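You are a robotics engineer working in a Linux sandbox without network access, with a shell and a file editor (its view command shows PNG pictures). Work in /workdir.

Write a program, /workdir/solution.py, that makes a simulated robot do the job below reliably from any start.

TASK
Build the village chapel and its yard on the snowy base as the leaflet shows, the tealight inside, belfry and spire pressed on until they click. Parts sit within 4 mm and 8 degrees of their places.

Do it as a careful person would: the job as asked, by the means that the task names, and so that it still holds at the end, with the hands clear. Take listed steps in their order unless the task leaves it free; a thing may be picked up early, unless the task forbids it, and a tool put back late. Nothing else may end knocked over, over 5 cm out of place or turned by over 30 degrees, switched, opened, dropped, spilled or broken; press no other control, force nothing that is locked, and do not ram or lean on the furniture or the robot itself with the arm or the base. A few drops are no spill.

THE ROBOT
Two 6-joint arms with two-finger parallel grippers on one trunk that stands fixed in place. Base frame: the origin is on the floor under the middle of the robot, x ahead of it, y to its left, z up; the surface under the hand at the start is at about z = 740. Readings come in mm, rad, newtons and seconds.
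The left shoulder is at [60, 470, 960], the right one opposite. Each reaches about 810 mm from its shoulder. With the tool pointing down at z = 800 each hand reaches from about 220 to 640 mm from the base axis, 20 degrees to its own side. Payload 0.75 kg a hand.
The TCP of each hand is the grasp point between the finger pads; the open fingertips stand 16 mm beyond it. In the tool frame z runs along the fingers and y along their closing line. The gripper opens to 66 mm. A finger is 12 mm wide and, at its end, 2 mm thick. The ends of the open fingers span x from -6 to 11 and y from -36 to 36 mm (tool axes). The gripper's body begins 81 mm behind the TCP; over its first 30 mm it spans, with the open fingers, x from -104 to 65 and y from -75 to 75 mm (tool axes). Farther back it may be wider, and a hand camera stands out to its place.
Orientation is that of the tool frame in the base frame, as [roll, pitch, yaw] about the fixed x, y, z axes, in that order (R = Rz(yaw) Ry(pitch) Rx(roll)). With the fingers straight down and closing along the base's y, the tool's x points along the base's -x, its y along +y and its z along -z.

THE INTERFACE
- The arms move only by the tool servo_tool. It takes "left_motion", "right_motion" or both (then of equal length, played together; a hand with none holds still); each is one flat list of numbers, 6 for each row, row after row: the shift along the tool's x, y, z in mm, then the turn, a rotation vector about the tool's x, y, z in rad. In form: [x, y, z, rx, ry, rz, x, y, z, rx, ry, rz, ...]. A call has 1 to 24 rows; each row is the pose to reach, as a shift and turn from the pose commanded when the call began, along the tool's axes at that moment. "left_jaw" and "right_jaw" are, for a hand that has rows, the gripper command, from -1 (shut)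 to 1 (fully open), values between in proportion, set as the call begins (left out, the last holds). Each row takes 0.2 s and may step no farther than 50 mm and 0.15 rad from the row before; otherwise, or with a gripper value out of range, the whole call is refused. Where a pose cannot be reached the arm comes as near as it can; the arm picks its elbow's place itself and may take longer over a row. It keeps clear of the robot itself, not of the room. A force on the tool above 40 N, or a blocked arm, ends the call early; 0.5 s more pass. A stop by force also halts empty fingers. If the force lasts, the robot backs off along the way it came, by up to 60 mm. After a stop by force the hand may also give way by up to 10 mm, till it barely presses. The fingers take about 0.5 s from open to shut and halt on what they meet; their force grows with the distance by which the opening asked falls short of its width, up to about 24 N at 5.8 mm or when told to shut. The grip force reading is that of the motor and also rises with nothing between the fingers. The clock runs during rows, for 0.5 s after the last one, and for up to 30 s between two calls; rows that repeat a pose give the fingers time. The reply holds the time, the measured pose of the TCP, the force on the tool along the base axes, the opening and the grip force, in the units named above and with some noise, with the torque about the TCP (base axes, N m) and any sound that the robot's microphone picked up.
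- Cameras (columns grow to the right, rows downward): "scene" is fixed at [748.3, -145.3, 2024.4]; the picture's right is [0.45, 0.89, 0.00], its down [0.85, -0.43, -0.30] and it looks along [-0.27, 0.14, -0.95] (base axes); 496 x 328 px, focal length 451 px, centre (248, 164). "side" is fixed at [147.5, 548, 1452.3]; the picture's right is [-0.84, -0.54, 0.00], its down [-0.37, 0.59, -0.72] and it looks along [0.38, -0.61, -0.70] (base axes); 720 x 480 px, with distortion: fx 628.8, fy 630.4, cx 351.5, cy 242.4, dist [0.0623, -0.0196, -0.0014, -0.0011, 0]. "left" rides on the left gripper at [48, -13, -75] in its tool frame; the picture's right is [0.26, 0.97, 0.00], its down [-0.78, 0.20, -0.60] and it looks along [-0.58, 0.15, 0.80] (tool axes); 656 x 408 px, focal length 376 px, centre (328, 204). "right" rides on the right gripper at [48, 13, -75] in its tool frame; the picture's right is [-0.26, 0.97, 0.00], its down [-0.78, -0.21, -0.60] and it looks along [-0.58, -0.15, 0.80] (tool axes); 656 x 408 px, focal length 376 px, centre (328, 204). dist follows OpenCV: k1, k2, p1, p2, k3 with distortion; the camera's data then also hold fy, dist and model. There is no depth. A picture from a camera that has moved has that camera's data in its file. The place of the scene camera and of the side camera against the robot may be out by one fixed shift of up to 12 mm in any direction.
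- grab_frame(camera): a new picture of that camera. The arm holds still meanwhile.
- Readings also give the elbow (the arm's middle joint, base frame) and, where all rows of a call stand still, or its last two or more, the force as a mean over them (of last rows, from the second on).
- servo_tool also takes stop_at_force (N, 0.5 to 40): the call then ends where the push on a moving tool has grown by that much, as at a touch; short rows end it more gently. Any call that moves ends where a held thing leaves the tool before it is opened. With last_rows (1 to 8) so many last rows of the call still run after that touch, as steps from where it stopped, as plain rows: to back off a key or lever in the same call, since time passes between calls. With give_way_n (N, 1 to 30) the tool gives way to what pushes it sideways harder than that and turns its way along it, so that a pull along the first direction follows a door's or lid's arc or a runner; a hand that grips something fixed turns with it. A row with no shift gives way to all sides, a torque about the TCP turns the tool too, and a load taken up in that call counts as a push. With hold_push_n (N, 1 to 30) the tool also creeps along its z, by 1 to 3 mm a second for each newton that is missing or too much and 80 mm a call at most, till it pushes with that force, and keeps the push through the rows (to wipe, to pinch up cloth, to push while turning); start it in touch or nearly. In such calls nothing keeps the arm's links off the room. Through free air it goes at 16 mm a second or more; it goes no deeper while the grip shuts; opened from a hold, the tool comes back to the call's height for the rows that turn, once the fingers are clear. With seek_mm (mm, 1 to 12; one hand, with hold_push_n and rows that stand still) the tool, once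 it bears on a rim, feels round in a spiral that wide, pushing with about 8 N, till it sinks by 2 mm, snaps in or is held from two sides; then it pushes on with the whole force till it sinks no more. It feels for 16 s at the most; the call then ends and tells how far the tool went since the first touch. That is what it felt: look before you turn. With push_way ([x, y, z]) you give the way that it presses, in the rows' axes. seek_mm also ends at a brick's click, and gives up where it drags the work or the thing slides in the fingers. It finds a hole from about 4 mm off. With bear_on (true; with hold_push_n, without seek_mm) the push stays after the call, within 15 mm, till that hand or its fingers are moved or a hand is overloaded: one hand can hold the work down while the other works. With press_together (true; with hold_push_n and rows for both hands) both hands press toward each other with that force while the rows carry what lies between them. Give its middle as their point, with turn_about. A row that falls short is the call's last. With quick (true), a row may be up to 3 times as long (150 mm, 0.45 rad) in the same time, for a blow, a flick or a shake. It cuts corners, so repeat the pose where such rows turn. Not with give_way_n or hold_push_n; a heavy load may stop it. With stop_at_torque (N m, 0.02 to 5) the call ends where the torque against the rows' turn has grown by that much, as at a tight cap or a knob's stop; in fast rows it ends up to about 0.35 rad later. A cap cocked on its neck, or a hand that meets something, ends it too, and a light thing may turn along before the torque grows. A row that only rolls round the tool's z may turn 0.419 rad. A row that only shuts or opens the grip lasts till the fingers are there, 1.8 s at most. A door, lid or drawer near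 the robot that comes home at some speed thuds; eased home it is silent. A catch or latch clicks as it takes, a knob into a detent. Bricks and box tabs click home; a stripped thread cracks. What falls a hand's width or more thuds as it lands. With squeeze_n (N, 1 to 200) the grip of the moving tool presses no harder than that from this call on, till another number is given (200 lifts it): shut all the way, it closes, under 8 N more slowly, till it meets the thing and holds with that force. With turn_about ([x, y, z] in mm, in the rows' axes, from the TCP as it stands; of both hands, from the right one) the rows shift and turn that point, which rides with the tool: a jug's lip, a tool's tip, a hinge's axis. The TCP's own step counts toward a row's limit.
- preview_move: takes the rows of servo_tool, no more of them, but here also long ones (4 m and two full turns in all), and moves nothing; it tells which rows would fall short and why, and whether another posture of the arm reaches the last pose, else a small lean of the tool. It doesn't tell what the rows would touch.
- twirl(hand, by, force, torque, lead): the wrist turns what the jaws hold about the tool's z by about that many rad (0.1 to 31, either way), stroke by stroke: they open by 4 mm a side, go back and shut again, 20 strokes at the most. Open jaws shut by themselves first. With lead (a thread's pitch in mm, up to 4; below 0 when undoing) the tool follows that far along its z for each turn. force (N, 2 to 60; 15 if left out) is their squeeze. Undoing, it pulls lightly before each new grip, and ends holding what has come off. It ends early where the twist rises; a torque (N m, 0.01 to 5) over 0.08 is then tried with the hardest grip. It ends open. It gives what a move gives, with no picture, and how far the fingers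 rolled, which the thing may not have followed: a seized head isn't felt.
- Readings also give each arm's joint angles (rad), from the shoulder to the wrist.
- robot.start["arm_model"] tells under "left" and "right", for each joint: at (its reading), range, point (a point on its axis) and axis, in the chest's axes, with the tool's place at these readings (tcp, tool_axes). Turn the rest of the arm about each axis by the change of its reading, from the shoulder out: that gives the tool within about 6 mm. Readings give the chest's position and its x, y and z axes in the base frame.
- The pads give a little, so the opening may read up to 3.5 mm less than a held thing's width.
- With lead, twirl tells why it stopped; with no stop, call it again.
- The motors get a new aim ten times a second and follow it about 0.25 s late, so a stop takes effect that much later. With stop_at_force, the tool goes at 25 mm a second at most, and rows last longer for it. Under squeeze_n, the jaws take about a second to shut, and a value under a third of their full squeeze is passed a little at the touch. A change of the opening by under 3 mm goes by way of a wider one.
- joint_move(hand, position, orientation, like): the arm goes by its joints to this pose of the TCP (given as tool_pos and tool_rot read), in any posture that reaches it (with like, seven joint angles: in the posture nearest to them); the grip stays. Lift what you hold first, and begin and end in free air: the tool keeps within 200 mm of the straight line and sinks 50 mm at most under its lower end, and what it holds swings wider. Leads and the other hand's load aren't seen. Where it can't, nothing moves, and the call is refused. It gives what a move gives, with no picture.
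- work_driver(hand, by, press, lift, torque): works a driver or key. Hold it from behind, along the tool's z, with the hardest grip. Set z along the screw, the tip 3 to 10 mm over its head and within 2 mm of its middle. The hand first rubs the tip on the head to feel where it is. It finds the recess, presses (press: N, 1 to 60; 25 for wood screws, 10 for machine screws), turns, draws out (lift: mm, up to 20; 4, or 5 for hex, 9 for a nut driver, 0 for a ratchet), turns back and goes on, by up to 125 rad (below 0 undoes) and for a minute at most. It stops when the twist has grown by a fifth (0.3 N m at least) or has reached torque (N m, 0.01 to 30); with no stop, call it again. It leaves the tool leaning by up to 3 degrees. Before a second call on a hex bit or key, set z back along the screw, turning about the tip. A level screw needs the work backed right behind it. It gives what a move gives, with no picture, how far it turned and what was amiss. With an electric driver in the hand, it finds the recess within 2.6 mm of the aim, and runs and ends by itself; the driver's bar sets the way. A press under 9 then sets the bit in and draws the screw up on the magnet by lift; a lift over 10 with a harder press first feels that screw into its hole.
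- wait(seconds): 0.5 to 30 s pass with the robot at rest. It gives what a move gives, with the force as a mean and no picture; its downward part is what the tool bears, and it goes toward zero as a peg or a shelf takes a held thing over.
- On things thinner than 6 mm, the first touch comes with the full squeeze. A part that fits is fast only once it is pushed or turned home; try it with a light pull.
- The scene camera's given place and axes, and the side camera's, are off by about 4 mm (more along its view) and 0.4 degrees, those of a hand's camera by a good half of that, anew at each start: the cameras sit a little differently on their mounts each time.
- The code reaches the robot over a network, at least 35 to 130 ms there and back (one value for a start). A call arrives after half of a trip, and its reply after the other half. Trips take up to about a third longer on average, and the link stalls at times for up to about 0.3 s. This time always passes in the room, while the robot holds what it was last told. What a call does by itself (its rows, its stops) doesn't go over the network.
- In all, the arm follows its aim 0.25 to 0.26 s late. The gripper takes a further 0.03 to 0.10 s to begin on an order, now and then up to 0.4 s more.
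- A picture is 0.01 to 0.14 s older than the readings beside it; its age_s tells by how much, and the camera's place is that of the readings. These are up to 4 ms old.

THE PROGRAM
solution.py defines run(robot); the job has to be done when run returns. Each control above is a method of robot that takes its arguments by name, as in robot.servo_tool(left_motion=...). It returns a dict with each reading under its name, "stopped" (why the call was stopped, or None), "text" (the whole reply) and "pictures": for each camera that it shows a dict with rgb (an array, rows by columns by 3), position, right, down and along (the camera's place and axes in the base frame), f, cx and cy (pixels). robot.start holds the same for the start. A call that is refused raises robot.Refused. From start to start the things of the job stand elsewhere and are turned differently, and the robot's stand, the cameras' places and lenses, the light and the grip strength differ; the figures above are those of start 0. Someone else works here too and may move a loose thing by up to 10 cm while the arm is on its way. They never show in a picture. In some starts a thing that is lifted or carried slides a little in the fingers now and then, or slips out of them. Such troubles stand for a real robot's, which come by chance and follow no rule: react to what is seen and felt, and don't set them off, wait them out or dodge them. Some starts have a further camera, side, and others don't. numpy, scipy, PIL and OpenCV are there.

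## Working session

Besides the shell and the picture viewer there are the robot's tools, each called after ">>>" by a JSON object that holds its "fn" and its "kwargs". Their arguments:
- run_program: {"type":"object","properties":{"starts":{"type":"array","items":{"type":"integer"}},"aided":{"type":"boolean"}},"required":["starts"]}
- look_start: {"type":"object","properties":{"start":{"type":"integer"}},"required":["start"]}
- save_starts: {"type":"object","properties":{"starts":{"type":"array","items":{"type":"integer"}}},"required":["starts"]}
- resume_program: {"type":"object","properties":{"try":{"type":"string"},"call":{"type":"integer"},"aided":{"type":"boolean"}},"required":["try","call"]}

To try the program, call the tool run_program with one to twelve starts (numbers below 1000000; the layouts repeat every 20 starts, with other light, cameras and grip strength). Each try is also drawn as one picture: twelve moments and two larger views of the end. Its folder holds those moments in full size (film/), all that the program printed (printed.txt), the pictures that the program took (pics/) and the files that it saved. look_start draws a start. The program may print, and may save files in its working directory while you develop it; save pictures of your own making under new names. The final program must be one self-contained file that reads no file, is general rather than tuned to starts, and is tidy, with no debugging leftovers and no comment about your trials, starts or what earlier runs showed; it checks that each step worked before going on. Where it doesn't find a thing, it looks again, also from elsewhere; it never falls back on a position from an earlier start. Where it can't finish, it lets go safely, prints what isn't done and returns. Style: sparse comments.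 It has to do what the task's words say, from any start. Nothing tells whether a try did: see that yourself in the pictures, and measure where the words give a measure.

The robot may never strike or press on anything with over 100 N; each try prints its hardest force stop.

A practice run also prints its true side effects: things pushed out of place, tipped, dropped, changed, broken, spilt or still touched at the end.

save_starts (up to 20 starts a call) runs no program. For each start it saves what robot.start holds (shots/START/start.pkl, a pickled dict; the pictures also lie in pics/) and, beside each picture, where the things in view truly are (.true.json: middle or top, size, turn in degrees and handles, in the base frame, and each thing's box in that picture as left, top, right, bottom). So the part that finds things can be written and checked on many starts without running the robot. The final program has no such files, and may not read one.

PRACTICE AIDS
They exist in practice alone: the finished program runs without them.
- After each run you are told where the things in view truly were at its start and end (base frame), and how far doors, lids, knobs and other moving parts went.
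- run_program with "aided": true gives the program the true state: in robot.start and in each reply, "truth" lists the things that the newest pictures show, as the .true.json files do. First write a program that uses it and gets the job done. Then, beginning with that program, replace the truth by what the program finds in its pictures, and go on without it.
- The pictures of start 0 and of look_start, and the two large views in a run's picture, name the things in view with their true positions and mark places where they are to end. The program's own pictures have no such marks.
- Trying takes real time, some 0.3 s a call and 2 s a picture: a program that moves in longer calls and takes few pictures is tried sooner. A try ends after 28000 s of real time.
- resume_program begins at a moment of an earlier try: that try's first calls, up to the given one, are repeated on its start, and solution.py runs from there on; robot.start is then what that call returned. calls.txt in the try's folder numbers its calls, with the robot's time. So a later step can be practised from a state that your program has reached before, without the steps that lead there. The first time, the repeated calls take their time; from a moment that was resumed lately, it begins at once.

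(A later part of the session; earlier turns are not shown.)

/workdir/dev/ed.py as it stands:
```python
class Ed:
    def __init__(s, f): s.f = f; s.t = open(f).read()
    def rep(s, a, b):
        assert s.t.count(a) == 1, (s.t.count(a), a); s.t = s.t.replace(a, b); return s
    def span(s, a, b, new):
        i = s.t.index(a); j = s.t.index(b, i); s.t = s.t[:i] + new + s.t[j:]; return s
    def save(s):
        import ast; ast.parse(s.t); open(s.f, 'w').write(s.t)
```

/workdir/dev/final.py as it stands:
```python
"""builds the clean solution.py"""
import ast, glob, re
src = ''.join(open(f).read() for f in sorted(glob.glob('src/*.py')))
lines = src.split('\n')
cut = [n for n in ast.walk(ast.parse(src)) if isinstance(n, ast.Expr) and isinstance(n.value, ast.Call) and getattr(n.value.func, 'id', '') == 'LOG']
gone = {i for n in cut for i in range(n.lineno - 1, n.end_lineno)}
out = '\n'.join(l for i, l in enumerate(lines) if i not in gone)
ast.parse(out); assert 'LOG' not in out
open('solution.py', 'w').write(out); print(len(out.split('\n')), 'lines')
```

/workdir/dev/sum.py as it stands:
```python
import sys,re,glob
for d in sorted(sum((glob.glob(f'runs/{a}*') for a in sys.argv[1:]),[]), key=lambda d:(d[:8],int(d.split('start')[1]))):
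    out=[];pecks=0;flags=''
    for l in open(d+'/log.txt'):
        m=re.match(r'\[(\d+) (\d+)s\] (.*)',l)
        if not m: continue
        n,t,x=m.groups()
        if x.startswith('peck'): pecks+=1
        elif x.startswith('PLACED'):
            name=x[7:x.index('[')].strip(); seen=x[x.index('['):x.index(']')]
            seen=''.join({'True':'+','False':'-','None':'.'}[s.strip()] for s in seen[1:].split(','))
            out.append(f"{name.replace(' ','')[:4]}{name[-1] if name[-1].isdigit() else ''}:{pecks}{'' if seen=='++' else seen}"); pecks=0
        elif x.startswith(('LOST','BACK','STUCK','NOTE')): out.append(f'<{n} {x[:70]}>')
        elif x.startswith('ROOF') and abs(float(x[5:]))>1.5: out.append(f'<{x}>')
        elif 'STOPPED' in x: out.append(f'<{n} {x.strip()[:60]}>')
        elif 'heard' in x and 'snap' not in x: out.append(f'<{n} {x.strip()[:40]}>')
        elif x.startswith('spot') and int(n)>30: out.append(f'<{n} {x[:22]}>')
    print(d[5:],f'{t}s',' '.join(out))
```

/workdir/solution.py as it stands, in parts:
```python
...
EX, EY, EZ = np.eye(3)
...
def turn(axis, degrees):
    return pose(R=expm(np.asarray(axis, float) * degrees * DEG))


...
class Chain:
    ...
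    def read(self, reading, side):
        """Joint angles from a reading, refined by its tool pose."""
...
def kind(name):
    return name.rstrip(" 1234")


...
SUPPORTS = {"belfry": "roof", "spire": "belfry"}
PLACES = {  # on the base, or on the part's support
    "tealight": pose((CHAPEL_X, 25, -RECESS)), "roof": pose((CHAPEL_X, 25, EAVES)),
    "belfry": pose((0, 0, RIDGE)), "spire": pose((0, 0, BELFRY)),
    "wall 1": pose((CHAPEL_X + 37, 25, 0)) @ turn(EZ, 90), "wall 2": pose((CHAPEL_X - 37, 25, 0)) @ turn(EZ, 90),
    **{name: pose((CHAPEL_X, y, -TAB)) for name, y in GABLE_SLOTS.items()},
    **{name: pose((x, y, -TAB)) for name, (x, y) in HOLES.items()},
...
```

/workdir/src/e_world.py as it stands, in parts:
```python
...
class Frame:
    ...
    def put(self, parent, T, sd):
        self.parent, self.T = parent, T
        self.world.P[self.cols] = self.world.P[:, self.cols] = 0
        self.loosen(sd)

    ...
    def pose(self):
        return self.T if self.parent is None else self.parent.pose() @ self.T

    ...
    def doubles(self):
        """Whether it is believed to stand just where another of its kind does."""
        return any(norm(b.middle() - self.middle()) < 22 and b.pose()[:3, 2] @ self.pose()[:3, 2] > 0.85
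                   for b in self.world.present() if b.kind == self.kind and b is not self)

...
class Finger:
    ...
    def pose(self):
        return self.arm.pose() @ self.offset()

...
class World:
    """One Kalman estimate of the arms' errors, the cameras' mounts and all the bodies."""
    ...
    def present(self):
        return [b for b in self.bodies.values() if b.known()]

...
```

>>> {"fn": "run_program", "kwargs": {"starts": [90,91,95,96,105,108], "aided": true}}

```text
start 90: the program ran to its end; ended at 648 s after 239 calls; force stops 0; side effects: ch front on the floor; picture: runs/055_start90/film.png
truly, at the start (base frame, mm): snowy base middle [504.0, -12.0, 750.0], turned -92.0 degrees; battery tealight middle [320.0, -242.0, 761.0], turned -55.0 degrees; door gable middle [573.0, 198.0, 804.0], turned -95.0 degrees; window gable middle [612.0, 195.0, 804.0], turned -95.0 degrees; chapel wall middle [495.0, 204.0, 778.0], turned -95.0 degrees; chapel wall middle [534.0, 201.0, 778.0], turned -95.0 degrees; snowy roof middle [566.0, -237.0, 784.0], turned -97.0 degrees; picket fence middle [340.0, 216.0, 766.0], turned -95.0 degrees; picket fence middle [378.0, 213.0, 766.0], turned -95.0 degrees; picket fence middle [417.0, 210.0, 766.0], turned -95.0 degrees; picket fence middle [456.0, 207.0, 766.0], turned -95.0 degrees; snowman middle [339.0, 79.0, 776.0], turned -90.0 degrees; brush tree middle [339.0, 19.0, 781.0], turned -90.0 degrees; brush tree middle [339.0, -41.0, 781.0], turned -90.0 degrees; street lantern middle [339.0, -101.0, 790.0], turned -90.0 degrees; tall brush tree middle [339.0, -161.0, 796.0], turned -90.0 degrees
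truly, at the end (base frame, mm): snowy base middle [504.0, -11.0, 750.0], turned -92.0 degrees; battery tealight middle [531.0, 8.0, 770.0], turned 152.0 degrees; door gable middle [644.0, 524.0, 4.0], turned 72.0 degrees; window gable middle [493.0, 9.0, 807.0], turned -92.0 degrees; chapel wall middle [495.0, 204.0, 778.0], turned -95.0 degrees; chapel wall middle [534.0, 201.0, 778.0], turned -95.0 degrees; snowy roof middle [566.0, -237.0, 784.0], turned -97.0 degrees; picket fence middle [340.0, 216.0, 766.0], turned -95.0 degrees; picket fence middle [378.0, 213.0, 766.0], turned -95.0 degrees; picket fence middle [417.0, 210.0, 766.0], turned -95.0 degrees; picket fence middle [456.0, 207.0, 766.0], turned -95.0 degrees; snowman middle [339.0, 79.0, 776.0], turned -90.0 degrees; brush tree middle [339.0, 19.0, 781.0], turned -90.0 degrees; brush tree middle [339.0, -41.0, 781.0], turned -90.0 degrees; street lantern middle [339.0, -101.0, 790.0], turned -90.0 degrees; tall brush tree middle [339.0, -161.0, 796.0], turned -90.0 degrees
door gable 0.29898125154500765
ok

start 91: the program ran to its end; ended at 440 s after 165 calls; force stops 0; side effects: none; picture: runs/055_start91/film.png
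truly, at the start (base frame, mm): snowy base middle [478.0, -6.0, 750.0], turned -91.0 degrees; battery tealight middle [348.0, -295.0, 761.0], turned -92.0 degrees; door gable middle [560.0, 202.0, 804.0], turned -94.0 degrees; window gable middle [599.0, 199.0, 804.0], turned -94.0 degrees; chapel wall middle [482.0, 207.0, 778.0], turned -94.0 degrees; chapel wall middle [521.0, 204.0, 778.0], turned -94.0 degrees; snowy roof middle [587.0, -238.0, 784.0], turned -95.0 degrees; picket fence middle [327.0, 218.0, 766.0], turned -94.0 degrees; picket fence middle [366.0, 216.0, 766.0], turned -94.0 degrees; picket fence middle [404.0, 213.0, 766.0], turned -94.0 degrees; picket fence middle [443.0, 210.0, 766.0], turned -94.0 degrees; snowman middle [295.0, 78.0, 776.0], turned -91.0 degrees; brush tree middle [294.0, 18.0, 781.0], turned -91.0 degrees; brush tree middle [293.0, -42.0, 781.0], turned -91.0 degrees; street lantern middle [292.0, -102.0, 790.0], turned -91.0 degrees; tall brush tree middle [291.0, -162.0, 796.0], turned -91.0 degrees
truly, at the end (base frame, mm): snowy base middle [478.0, -6.0, 750.0], turned -91.0 degrees; battery tealight middle [502.0, 14.0, 770.0], turned 162.0 degrees; door gable middle [466.0, 14.0, 807.0], turned -91.0 degrees; window gable middle [540.0, 13.0, 807.0], turned -91.0 degrees; chapel wall middle [492.0, 251.0, 789.0], turned -12.0 degrees; chapel wall middle [522.0, 204.0, 778.0], turned -94.0 degrees; snowy roof middle [587.0, -238.0, 784.0], turned -95.0 degrees; picket fence middle [325.0, 218.0, 766.0], turned -94.0 degrees; picket fence middle [364.0, 215.0, 766.0], turned -94.0 degrees; picket fence middle [403.0, 212.0, 766.0], turned -94.0 degrees; picket fence middle [440.0, 210.0, 766.0], turned -94.0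 degrees; snowman middle [295.0, 78.0, 776.0], turned -91.0 degrees; brush tree middle [294.0, 18.0, 781.0], turned -91.0 degrees; brush tree middle [293.0, -42.0, 781.0], turned -91.0 degrees; street lantern middle [292.0, -102.0, 790.0], turned -91.0 degrees; tall brush tree middle [291.0, -162.0, 796.0], turned -91.0 degrees
wall 1 0.16553208767194816
the wall can't be found

start 95: the program ran to its end; ended at 306 s after 200 calls; force stops 0; side effects: none; picture: runs/055_start95/film.png
truly, at the start (base frame, mm): snowy base middle [479.0, -35.0, 750.0], turned -91.0 degrees; battery tealight middle [370.0, -277.0, 761.0], turned -95.0 degrees; door gable middle [520.0, 214.0, 804.0], turned -89.0 degrees; window gable middle [559.0, 214.0, 804.0], turned -89.0 degrees; chapel wall middle [442.0, 213.0, 778.0], turned -89.0 degrees; chapel wall middle [481.0, 213.0, 778.0], turned -89.0 degrees; snowy roof middle [573.0, -248.0, 784.0], turned -90.0 degrees; picket fence middle [286.0, 211.0, 766.0], turned -89.0 degrees; picket fence middle [325.0, 212.0, 766.0], turned -89.0 degrees; picket fence middle [364.0, 212.0, 766.0], turned -89.0 degrees; picket fence middle [403.0, 213.0, 766.0], turned -89.0 degrees; snowman middle [313.0, 114.0, 776.0], turned -86.0 degrees; brush tree middle [317.0, 54.0, 781.0], turned -86.0 degrees; brush tree middle [321.0, -6.0, 781.0], turned -86.0 degrees; street lantern middle [326.0, -66.0, 790.0], turned -86.0 degrees; tall brush tree middle [330.0, -125.0, 796.0], turned -86.0 degrees
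truly, at the end (base frame, mm): snowy base middle [480.0, -34.0, 750.0], turned -91.0 degrees; battery tealight middle [506.0, -14.0, 770.0], turned -169.0 degrees; door gable middle [469.0, -13.0, 807.0], turned -91.0 degrees; window gable middle [543.0, -15.0, 807.0], turned -91.0 degrees; chapel wall middle [506.0, -51.0, 792.0], turned -1.0 degrees; chapel wall middle [478.0, 214.0, 778.0], turned -89.0 degrees; snowy roof middle [573.0, -248.0, 784.0], turned -90.0 degrees; picket fence middle [283.0, 211.0, 766.0], turned -89.0 degrees; picket fence middle [322.0, 211.0, 766.0], turned -89.0 degrees; picket fence middle [361.0, 212.0, 766.0], turned -89.0 degrees; picket fence middle [400.0, 213.0, 766.0], turned -89.0 degrees; snowman middle [313.0, 114.0, 776.0], turned -86.0 degrees; brush tree middle [317.0, 54.0, 781.0], turned -86.0 degrees; brush tree middle [321.0, -6.0, 781.0], turned -86.0 degrees; street lantern middle [326.0, -66.0, 790.0], turned -86.0 degrees; tall brush tree middle [330.0, -125.0, 796.0], turned -86.0 degrees
wall 1 0
ok

start 96: the program ran to its end; ended at 549 s after 148 calls; force stops 0; side effects: none; picture: runs/055_start96/film.png
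truly, at the start (base frame, mm): snowy base middle [474.0, -24.0, 750.0], turned -94.0 degrees; battery tealight middle [308.0, -284.0, 761.0], turned -86.0 degrees; door gable middle [581.0, 200.0, 804.0], turned -86.0 degrees; window gable middle [620.0, 203.0, 804.0], turned -86.0 degrees; chapel wall middle [503.0, 195.0, 778.0], turned -86.0 degrees; chapel wall middle [542.0, 197.0, 778.0], turned -86.0 degrees; snowy roof middle [594.0, -242.0, 784.0], turned -85.0 degrees; picket fence middle [347.0, 184.0, 766.0], turned -86.0 degrees; picket fence middle [386.0, 187.0, 766.0], turned -86.0 degrees; picket fence middle [425.0, 190.0, 766.0], turned -86.0 degrees; picket fence middle [464.0, 192.0, 766.0], turned -86.0 degrees; snowman middle [310.0, 84.0, 776.0], turned -87.0 degrees; brush tree middle [314.0, 24.0, 781.0], turned -87.0 degrees; brush tree middle [317.0, -36.0, 781.0], turned -87.0 degrees; street lantern middle [321.0, -96.0, 790.0], turned -87.0 degrees; tall brush tree middle [324.0, -156.0, 796.0], turned -87.0 degrees
truly, at the end (base frame, mm): snowy base middle [474.0, -24.0, 750.0], turned -94.0 degrees; battery tealight middle [501.0, -5.0, 770.0], turned 166.0 degrees; door gable middle [463.0, -4.0, 807.0], turned -94.0 degrees; window gable middle [601.0, -38.0, 781.0], turned 92.0 degrees; chapel wall middle [503.0, 195.0, 778.0], turned -86.0 degrees; chapel wall middle [542.0, 197.0, 778.0], turned -86.0 degrees; snowy roof middle [594.0, -242.0, 784.0], turned -85.0 degrees; picket fence middle [347.0, 184.0, 766.0], turned -86.0 degrees; picket fence middle [386.0, 187.0, 766.0], turned -86.0 degrees; picket fence middle [425.0, 190.0, 766.0], turned -86.0 degrees; picket fence middle [464.0, 192.0, 766.0], turned -86.0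 degrees; snowman middle [310.0, 84.0, 776.0], turned -87.0 degrees; brush tree middle [314.0, 24.0, 781.0], turned -87.0 degrees; brush tree middle [317.0, -36.0, 781.0], turned -87.0 degrees; street lantern middle [321.0, -96.0, 790.0], turned -87.0 degrees; tall brush tree middle [324.0, -156.0, 796.0], turned -87.0 degrees
window gable 0.31157626408528416
the window gable can't be found

start 105: the program ran to its end; ended at 392 s after 235 calls; force stops 0; side effects: none; picture: runs/055_start105/film.png
truly, at the start (base frame, mm): snowy base middle [486.0, -22.0, 750.0], turned -100.0 degrees; battery tealight middle [305.0, -272.0, 761.0], turned -97.0 degrees; door gable middle [574.0, 214.0, 804.0], turned -89.0 degrees; window gable middle [613.0, 215.0, 804.0], turned -89.0 degrees; chapel wall middle [496.0, 212.0, 778.0], turned -89.0 degrees; chapel wall middle [535.0, 213.0, 778.0], turned -89.0 degrees; snowy roof middle [573.0, -248.0, 784.0], turned -90.0 degrees; picket fence middle [340.0, 209.0, 766.0], turned -89.0 degrees; picket fence middle [379.0, 209.0, 766.0], turned -89.0 degrees; picket fence middle [418.0, 210.0, 766.0], turned -89.0 degrees; picket fence middle [457.0, 211.0, 766.0], turned -89.0 degrees; snowman middle [318.0, 55.0, 776.0], turned -92.0 degrees; brush tree middle [316.0, -5.0, 781.0], turned -92.0 degrees; brush tree middle [314.0, -64.0, 781.0], turned -92.0 degrees; street lantern middle [313.0, -124.0, 790.0], turned -92.0 degrees; tall brush tree middle [311.0, -184.0, 796.0], turned -92.0 degrees
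truly, at the end (base frame, mm): snowy base middle [473.0, -24.0, 750.0], turned -100.0 degrees; battery tealight middle [502.0, -8.0, 770.0], turned -121.0 degrees; door gable middle [465.0, -3.0, 807.0], turned -99.0 degrees; window gable middle [537.0, -16.0, 807.0], turned -100.0 degrees; chapel wall middle [495.0, -46.0, 792.0], turned 170.0 degrees; chapel wall middle [535.0, 213.0, 778.0], turned -89.0 degrees; snowy roof middle [573.0, -248.0, 784.0], turned -90.0 degrees; picket fence middle [340.0, 209.0, 766.0], turned -89.0 degrees; picket fence middle [379.0, 210.0, 766.0], turned -89.0 degrees; picket fence middle [418.0, 210.0, 766.0], turned -89.0 degrees; picket fence middle [457.0, 211.0, 766.0], turned -89.0 degrees; snowman middle [318.0, 55.0, 776.0], turned -92.0 degrees; brush tree middle [316.0, -5.0, 781.0], turned -92.0 degrees; brush tree middle [314.0, -64.0, 781.0], turned -92.0 degrees; street lantern middle [313.0, -124.0, 790.0], turned -92.0 degrees; tall brush tree middle [311.0, -184.0, 796.0], turned -92.0 degrees
wall 1 0
ok

start 108: the program ran to its end; ended at 248 s after 150 calls; force stops 0; side effects: none; picture: runs/055_start108/film.png
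truly, at the start (base frame, mm): snowy base middle [474.0, -25.0, 750.0], turned -86.0 degrees; battery tealight middle [384.0, -282.0, 761.0], turned -99.0 degrees; door gable middle [528.0, 209.0, 804.0], turned -85.0 degrees; window gable middle [567.0, 212.0, 804.0], turned -85.0 degrees; chapel wall middle [450.0, 203.0, 778.0], turned -85.0 degrees; chapel wall middle [489.0, 206.0, 778.0], turned -85.0 degrees; snowy roof middle [573.0, -248.0, 784.0], turned -90.0 degrees; picket fence middle [295.0, 190.0, 766.0], turned -85.0 degrees; picket fence middle [334.0, 193.0, 766.0], turned -85.0 degrees; picket fence middle [373.0, 196.0, 766.0], turned -85.0 degrees; picket fence middle [412.0, 199.0, 766.0], turned -85.0 degrees; snowman middle [304.0, 63.0, 776.0], turned -91.0 degrees; brush tree middle [303.0, 3.0, 781.0], turned -91.0 degrees; brush tree middle [302.0, -57.0, 781.0], turned -91.0 degrees; street lantern middle [301.0, -117.0, 790.0], turned -91.0 degrees; tall brush tree middle [300.0, -177.0, 796.0], turned -91.0 degrees
truly, at the end (base frame, mm): snowy base middle [474.0, -25.0, 750.0], turned -86.0 degrees; battery tealight middle [498.0, -3.0, 770.0], turned 114.0 degrees; door gable middle [461.0, -6.0, 807.0], turned -86.0 degrees; window gable middle [535.0, -1.0, 807.0], turned -86.0 degrees; chapel wall middle [450.0, 203.0, 778.0], turned -85.0 degrees; chapel wall middle [489.0, 206.0, 778.0], turned -85.0 degrees; snowy roof middle [573.0, -248.0, 784.0], turned -90.0 degrees; picket fence middle [295.0, 190.0, 766.0], turned -85.0 degrees; picket fence middle [334.0, 193.0, 766.0], turned -85.0 degrees; picket fence middle [372.0, 196.0, 766.0], turned -85.0 degrees; picket fence middle [411.0, 200.0, 766.0], turned -85.0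 degrees; snowman middle [304.0, 63.0, 776.0], turned -91.0 degrees; brush tree middle [303.0, 3.0, 781.0], turned -91.0 degrees; brush tree middle [302.0, -57.0, 781.0], turned -91.0 degrees; street lantern middle [301.0, -117.0, 790.0], turned -91.0 degrees; tall brush tree middle [300.0, -177.0, 796.0], turned -91.0 degrees
window gable 0.8859206703562553
ok
```

```bash
cd /workdir && python dev/sum.py 055 | sed -E 's/<[0-9]+ pivot [^>]*> //g' | cut -c1-400; for s in 91 96; do grep -nE "LOST|spot fallen|merits|view" runs/055_start$s/log.txt | awk '/LOST/{f=1} f' | grep -E "LOST|spot fallen|merits" | cut -c1-260 | head -8; done; python - <<'EOF'
import glob, os
from PIL import Image, ImageDraw
M=Image.new('RGB',(492*3,306*2))
for r,s in enumerate((91,96)):
    d=f'runs/055_start{s}'
    fs=sorted(glob.glob(d+'/pics/*.png'), key=lambda f:int(os.path.basename(f).split('_')[0]))
    fs=[f for f in fs if 'scene' not in f][-9:][:3]
    for i,f in enumerate(fs):
        im=Image.open(f).convert('RGB').resize((492,306)); ImageDraw.Draw(im).text((4,4), f[9:], fill=(255,255,0)); M.paste(im,(492*i,306*r))
M.save('view/drop55.png')
EOF
```

```text
055_start90 1136s teal:1 <73 NOTE drop door gable 0.3 [546.66 123.48 847.44]> <74 text ['heard: thud'] {'heard': 'thud'}> <75 text ['heard: thud, thud'] {'heard': 'th> <75 LOST door gable [546.32 124.04 849.44]> <79 spot fallen door gable> <81 spot fallen door gable> <84 spot fallen door gable> <89 spot fallen door gable> <91 spot fallen door gable> <97 spot fallen door gable> <99 spot fallen door
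055_start91 784s teal:1 door:1 wind:1 <135 NOTE drop wall 1 0.17 [473.64 172.66 922.33]> <136 text ['heard: thud'] {'heard': 'thud'}> <137 LOST wall 1 [473.13 172.63 922.6 ]> <141 spot fallen wall 1 25> <143 spot fallen wall 1 22> <147 spot fallen wall 1 20> <153 spot fallen wall 1 18> <155 spot fallen wall 1 21> <161 spot fallen wall 1 17> <163 STUCK the wall can't be found>
055_start95 419s teal:2 door:1 wind:1 <147 NOTE drop wall 1 0 [438.11 206.95 781.59]> <149 LOST wall 1 [438.51 206.47 781.76]> wall1:3+-
055_start96 1121s teal:1 door:1 <107 NOTE drop window gable 0.31 [596.29 115.69 781.47]> <109 LOST window gable [597.48 115.4  784.6 ]> <113 spot fallen window gab> <115 spot fallen window gab> <120 spot fallen window gab> <122 spot fallen window gab> <128 spot fallen window gab> <130 spot fallen window gab> <136 spot fallen window gab> <138 spot fallen window gab> <141 spot fallen window gab> <14
055_start105 504s teal:1 door:2+- wind:1 <169 NOTE drop wall 1 0 [496.58 213.76 782.98]> <171 LOST wall 1 [495.79 212.69 784.91]> <175 NOTE confirm wall 1 True [ 2.37  0.01  4.26  0.79 -5.98 -0.09]> <178 NOTE confirm wall 1 True [ 2.36  0.29  4.31 -0.26 -6.54  0.  ]> <181 NOTE confirm wall 1 True [ 2.55  0.05  4.99 -0.03 -5.95  0.49]> <184 spot fallen wall 1 17> wall1:3+-
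055_start108 310s teal:1 door:1 <106 NOTE drop window gable 0.89 [531.45  -3.43 783.14]> <108 LOST window gable [533.75  -5.24 793.15]> wind:1
202:[137 270s] LOST wall 1 [473.13 172.63 922.6 ]
206:[141 345s] spot fallen wall 1 25
232:[141 350s] merits [0.31 0.32 0.33 0.25 0.18 0.24 0.14 0.1  0.21 0.26 0.14 0.   0.16 0.   0.05 0.28 0.17 0.21 0.11 0.05 0.11 0.21 0.16 0.23 0.24] NOTE pivot
236:[143 446s] spot fallen wall 1 22
259:[143 451s] merits [0.29 0.11 0.11 0.23 0.22 0.   0.1  0.2  0.36 0.15 0.12 0.15 0.44 0.43 0.26 0.2  0.17 0.18 0.01 0.16 0.09 0.17] NOTE pivot
265:[147 547s] spot fallen wall 1 20
286:[147 553s] merits [0.27 0.54 0.09 0.37 0.6  0.2  0.31 0.14 0.16 0.11 0.2  0.   0.18 0.18 0.17 0.18 0.19 0.27 0.16 0.15] NOTE pivot
294:[153 622s] spot fallen wall 1 18
151:[109 234s] LOST window gable [597.48 115.4  784.6 ]
155:[113 307s] spot fallen window gable 25
181:[113 313s] merits [0.17 0.35 0.34 0.06 0.25 0.13 0.17 0.16 0.19 0.21 0.18 0.17 0.12 0.1  0.09 0.13 0.08 0.09 0.09 0.15 0.14 0.19 0.15 0.17 0.11] NOTE pivot
185:[115 421s] spot fallen window gable 30
216:[115 426s] merits [0.16 0.16 0.19 0.15 0.15 0.12 0.69 0.61 0.22 0.23 0.46 0.12 0.21 0.18 0.13 0.26 0.14 0.22 0.17 0.12 0.12 0.13 0.21 0.02 0.16 0.13 0.14 0.15 0.18 0.14] NOTE pivot
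223:[120 542s] spot fallen window gable 28
252:[120 549s] merits [0.1  0.12 0.1  0.11 0.39 0.36 0.38 0.29 0.08 0.04 0.15 0.32 0.32 0.09 0.24 0.08 0.15 0.16 0.14 0.13 0.12 0.11 0.09 0.12 0.07 0.09 0.14 0.13] NOTE pivot
256:[122 636s] spot fallen window gable 30
```

View /workdir/view/drop55.png

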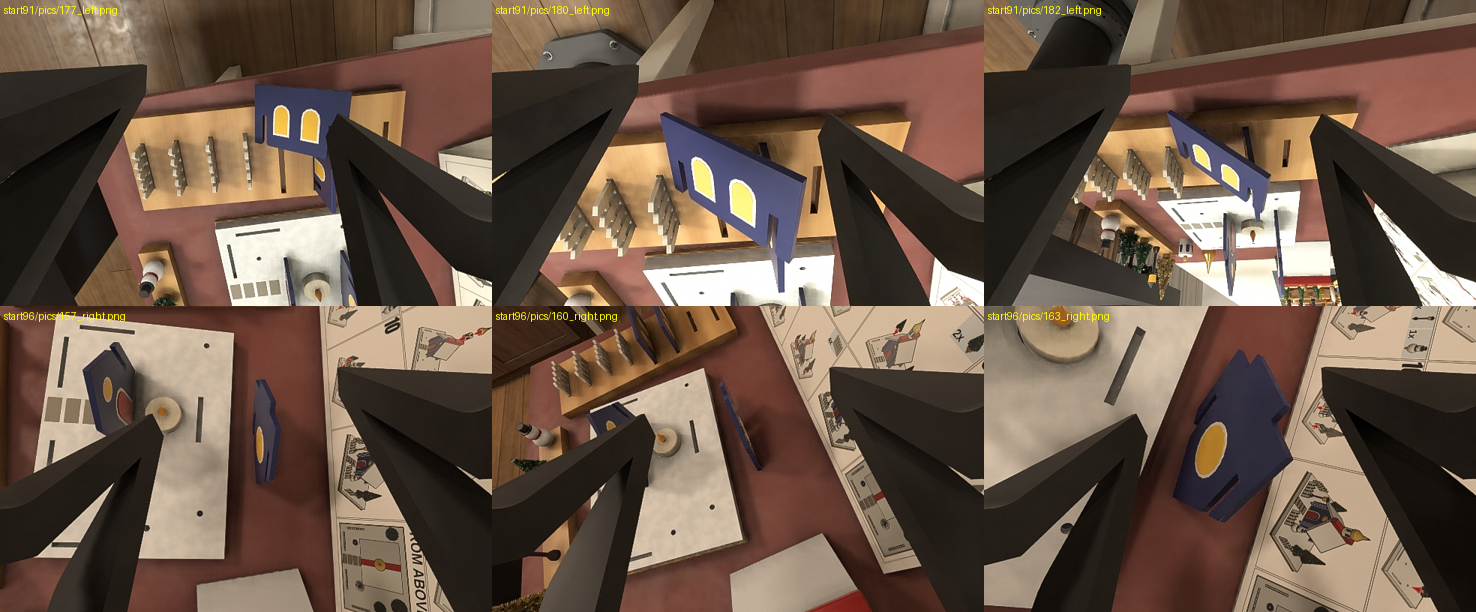

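```bash
cd /workdir && python - <<'EOF'
exec(open('dev/ed.py').read())
Ed('src/e_world.py').rep('''        """Whether it is believed to stand just where another of its kind does."""
''', '''        """Whether it is believed to stand just where another of much the same shape does."""
''').rep("if b.kind == self.kind and b is not self)", "if b.kind.split()[-1] == self.kind.split()[-1] and b is not self)").save()
EOF
python dev/final.py && python dev/lint.py && python -B - <<'EOF'
from solution import *
w = World(); z = np.zeros(6)
for n, p in (("base", (490, -20, 760)), ("rack", (450, 205, 756.4)), ("strip", (320, -30, 756.4))): w[n].put(None, pose(p) @ turn(EZ, -90), z)
print('in store', [b.name for b in w.present() if b.doubles()])
w['door gable'].put(None, w['window gable'].pose(), z); print('on the other gable', w['door gable'].doubles())
for n, T in PLACES.items(): w[n].put(w[SUPPORTS.get(n, 'base')], T, z)
print('built', [b.name for b in w.present() if b.doubles()])
EOF
diff dev/clean_052.py solution.py; cp solution.py dev/clean_056.py; md5sum solution.py
```

```text
2044 lines
unused local edges {'eye'}
unused global numpy
longest [(131, 658), (130, 1485), (130, 1338), (130, 794), (129, 1572), (129, 620), (128, 1332), (127, 1661)]
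['print("The chapel and its yard are built.")', 'print(f"Stopped, because {why}. Not in place: {\', \'.join(todo)}.")']
in store []
on the other gable True
built []
745c745
<         """Whether it is believed to stand just where another of its kind does."""
---
>         """Whether it is believed to stand just where another of much the same shape does."""
747c747
<                    for b in self.world.present() if b.kind == self.kind and b is not self)
---
>                    for b in self.world.present() if b.kind.split()[-1] == self.kind.split()[-1] and b is not self)
9a62a50a5270e3c211adededcd0e9843  solution.py
```

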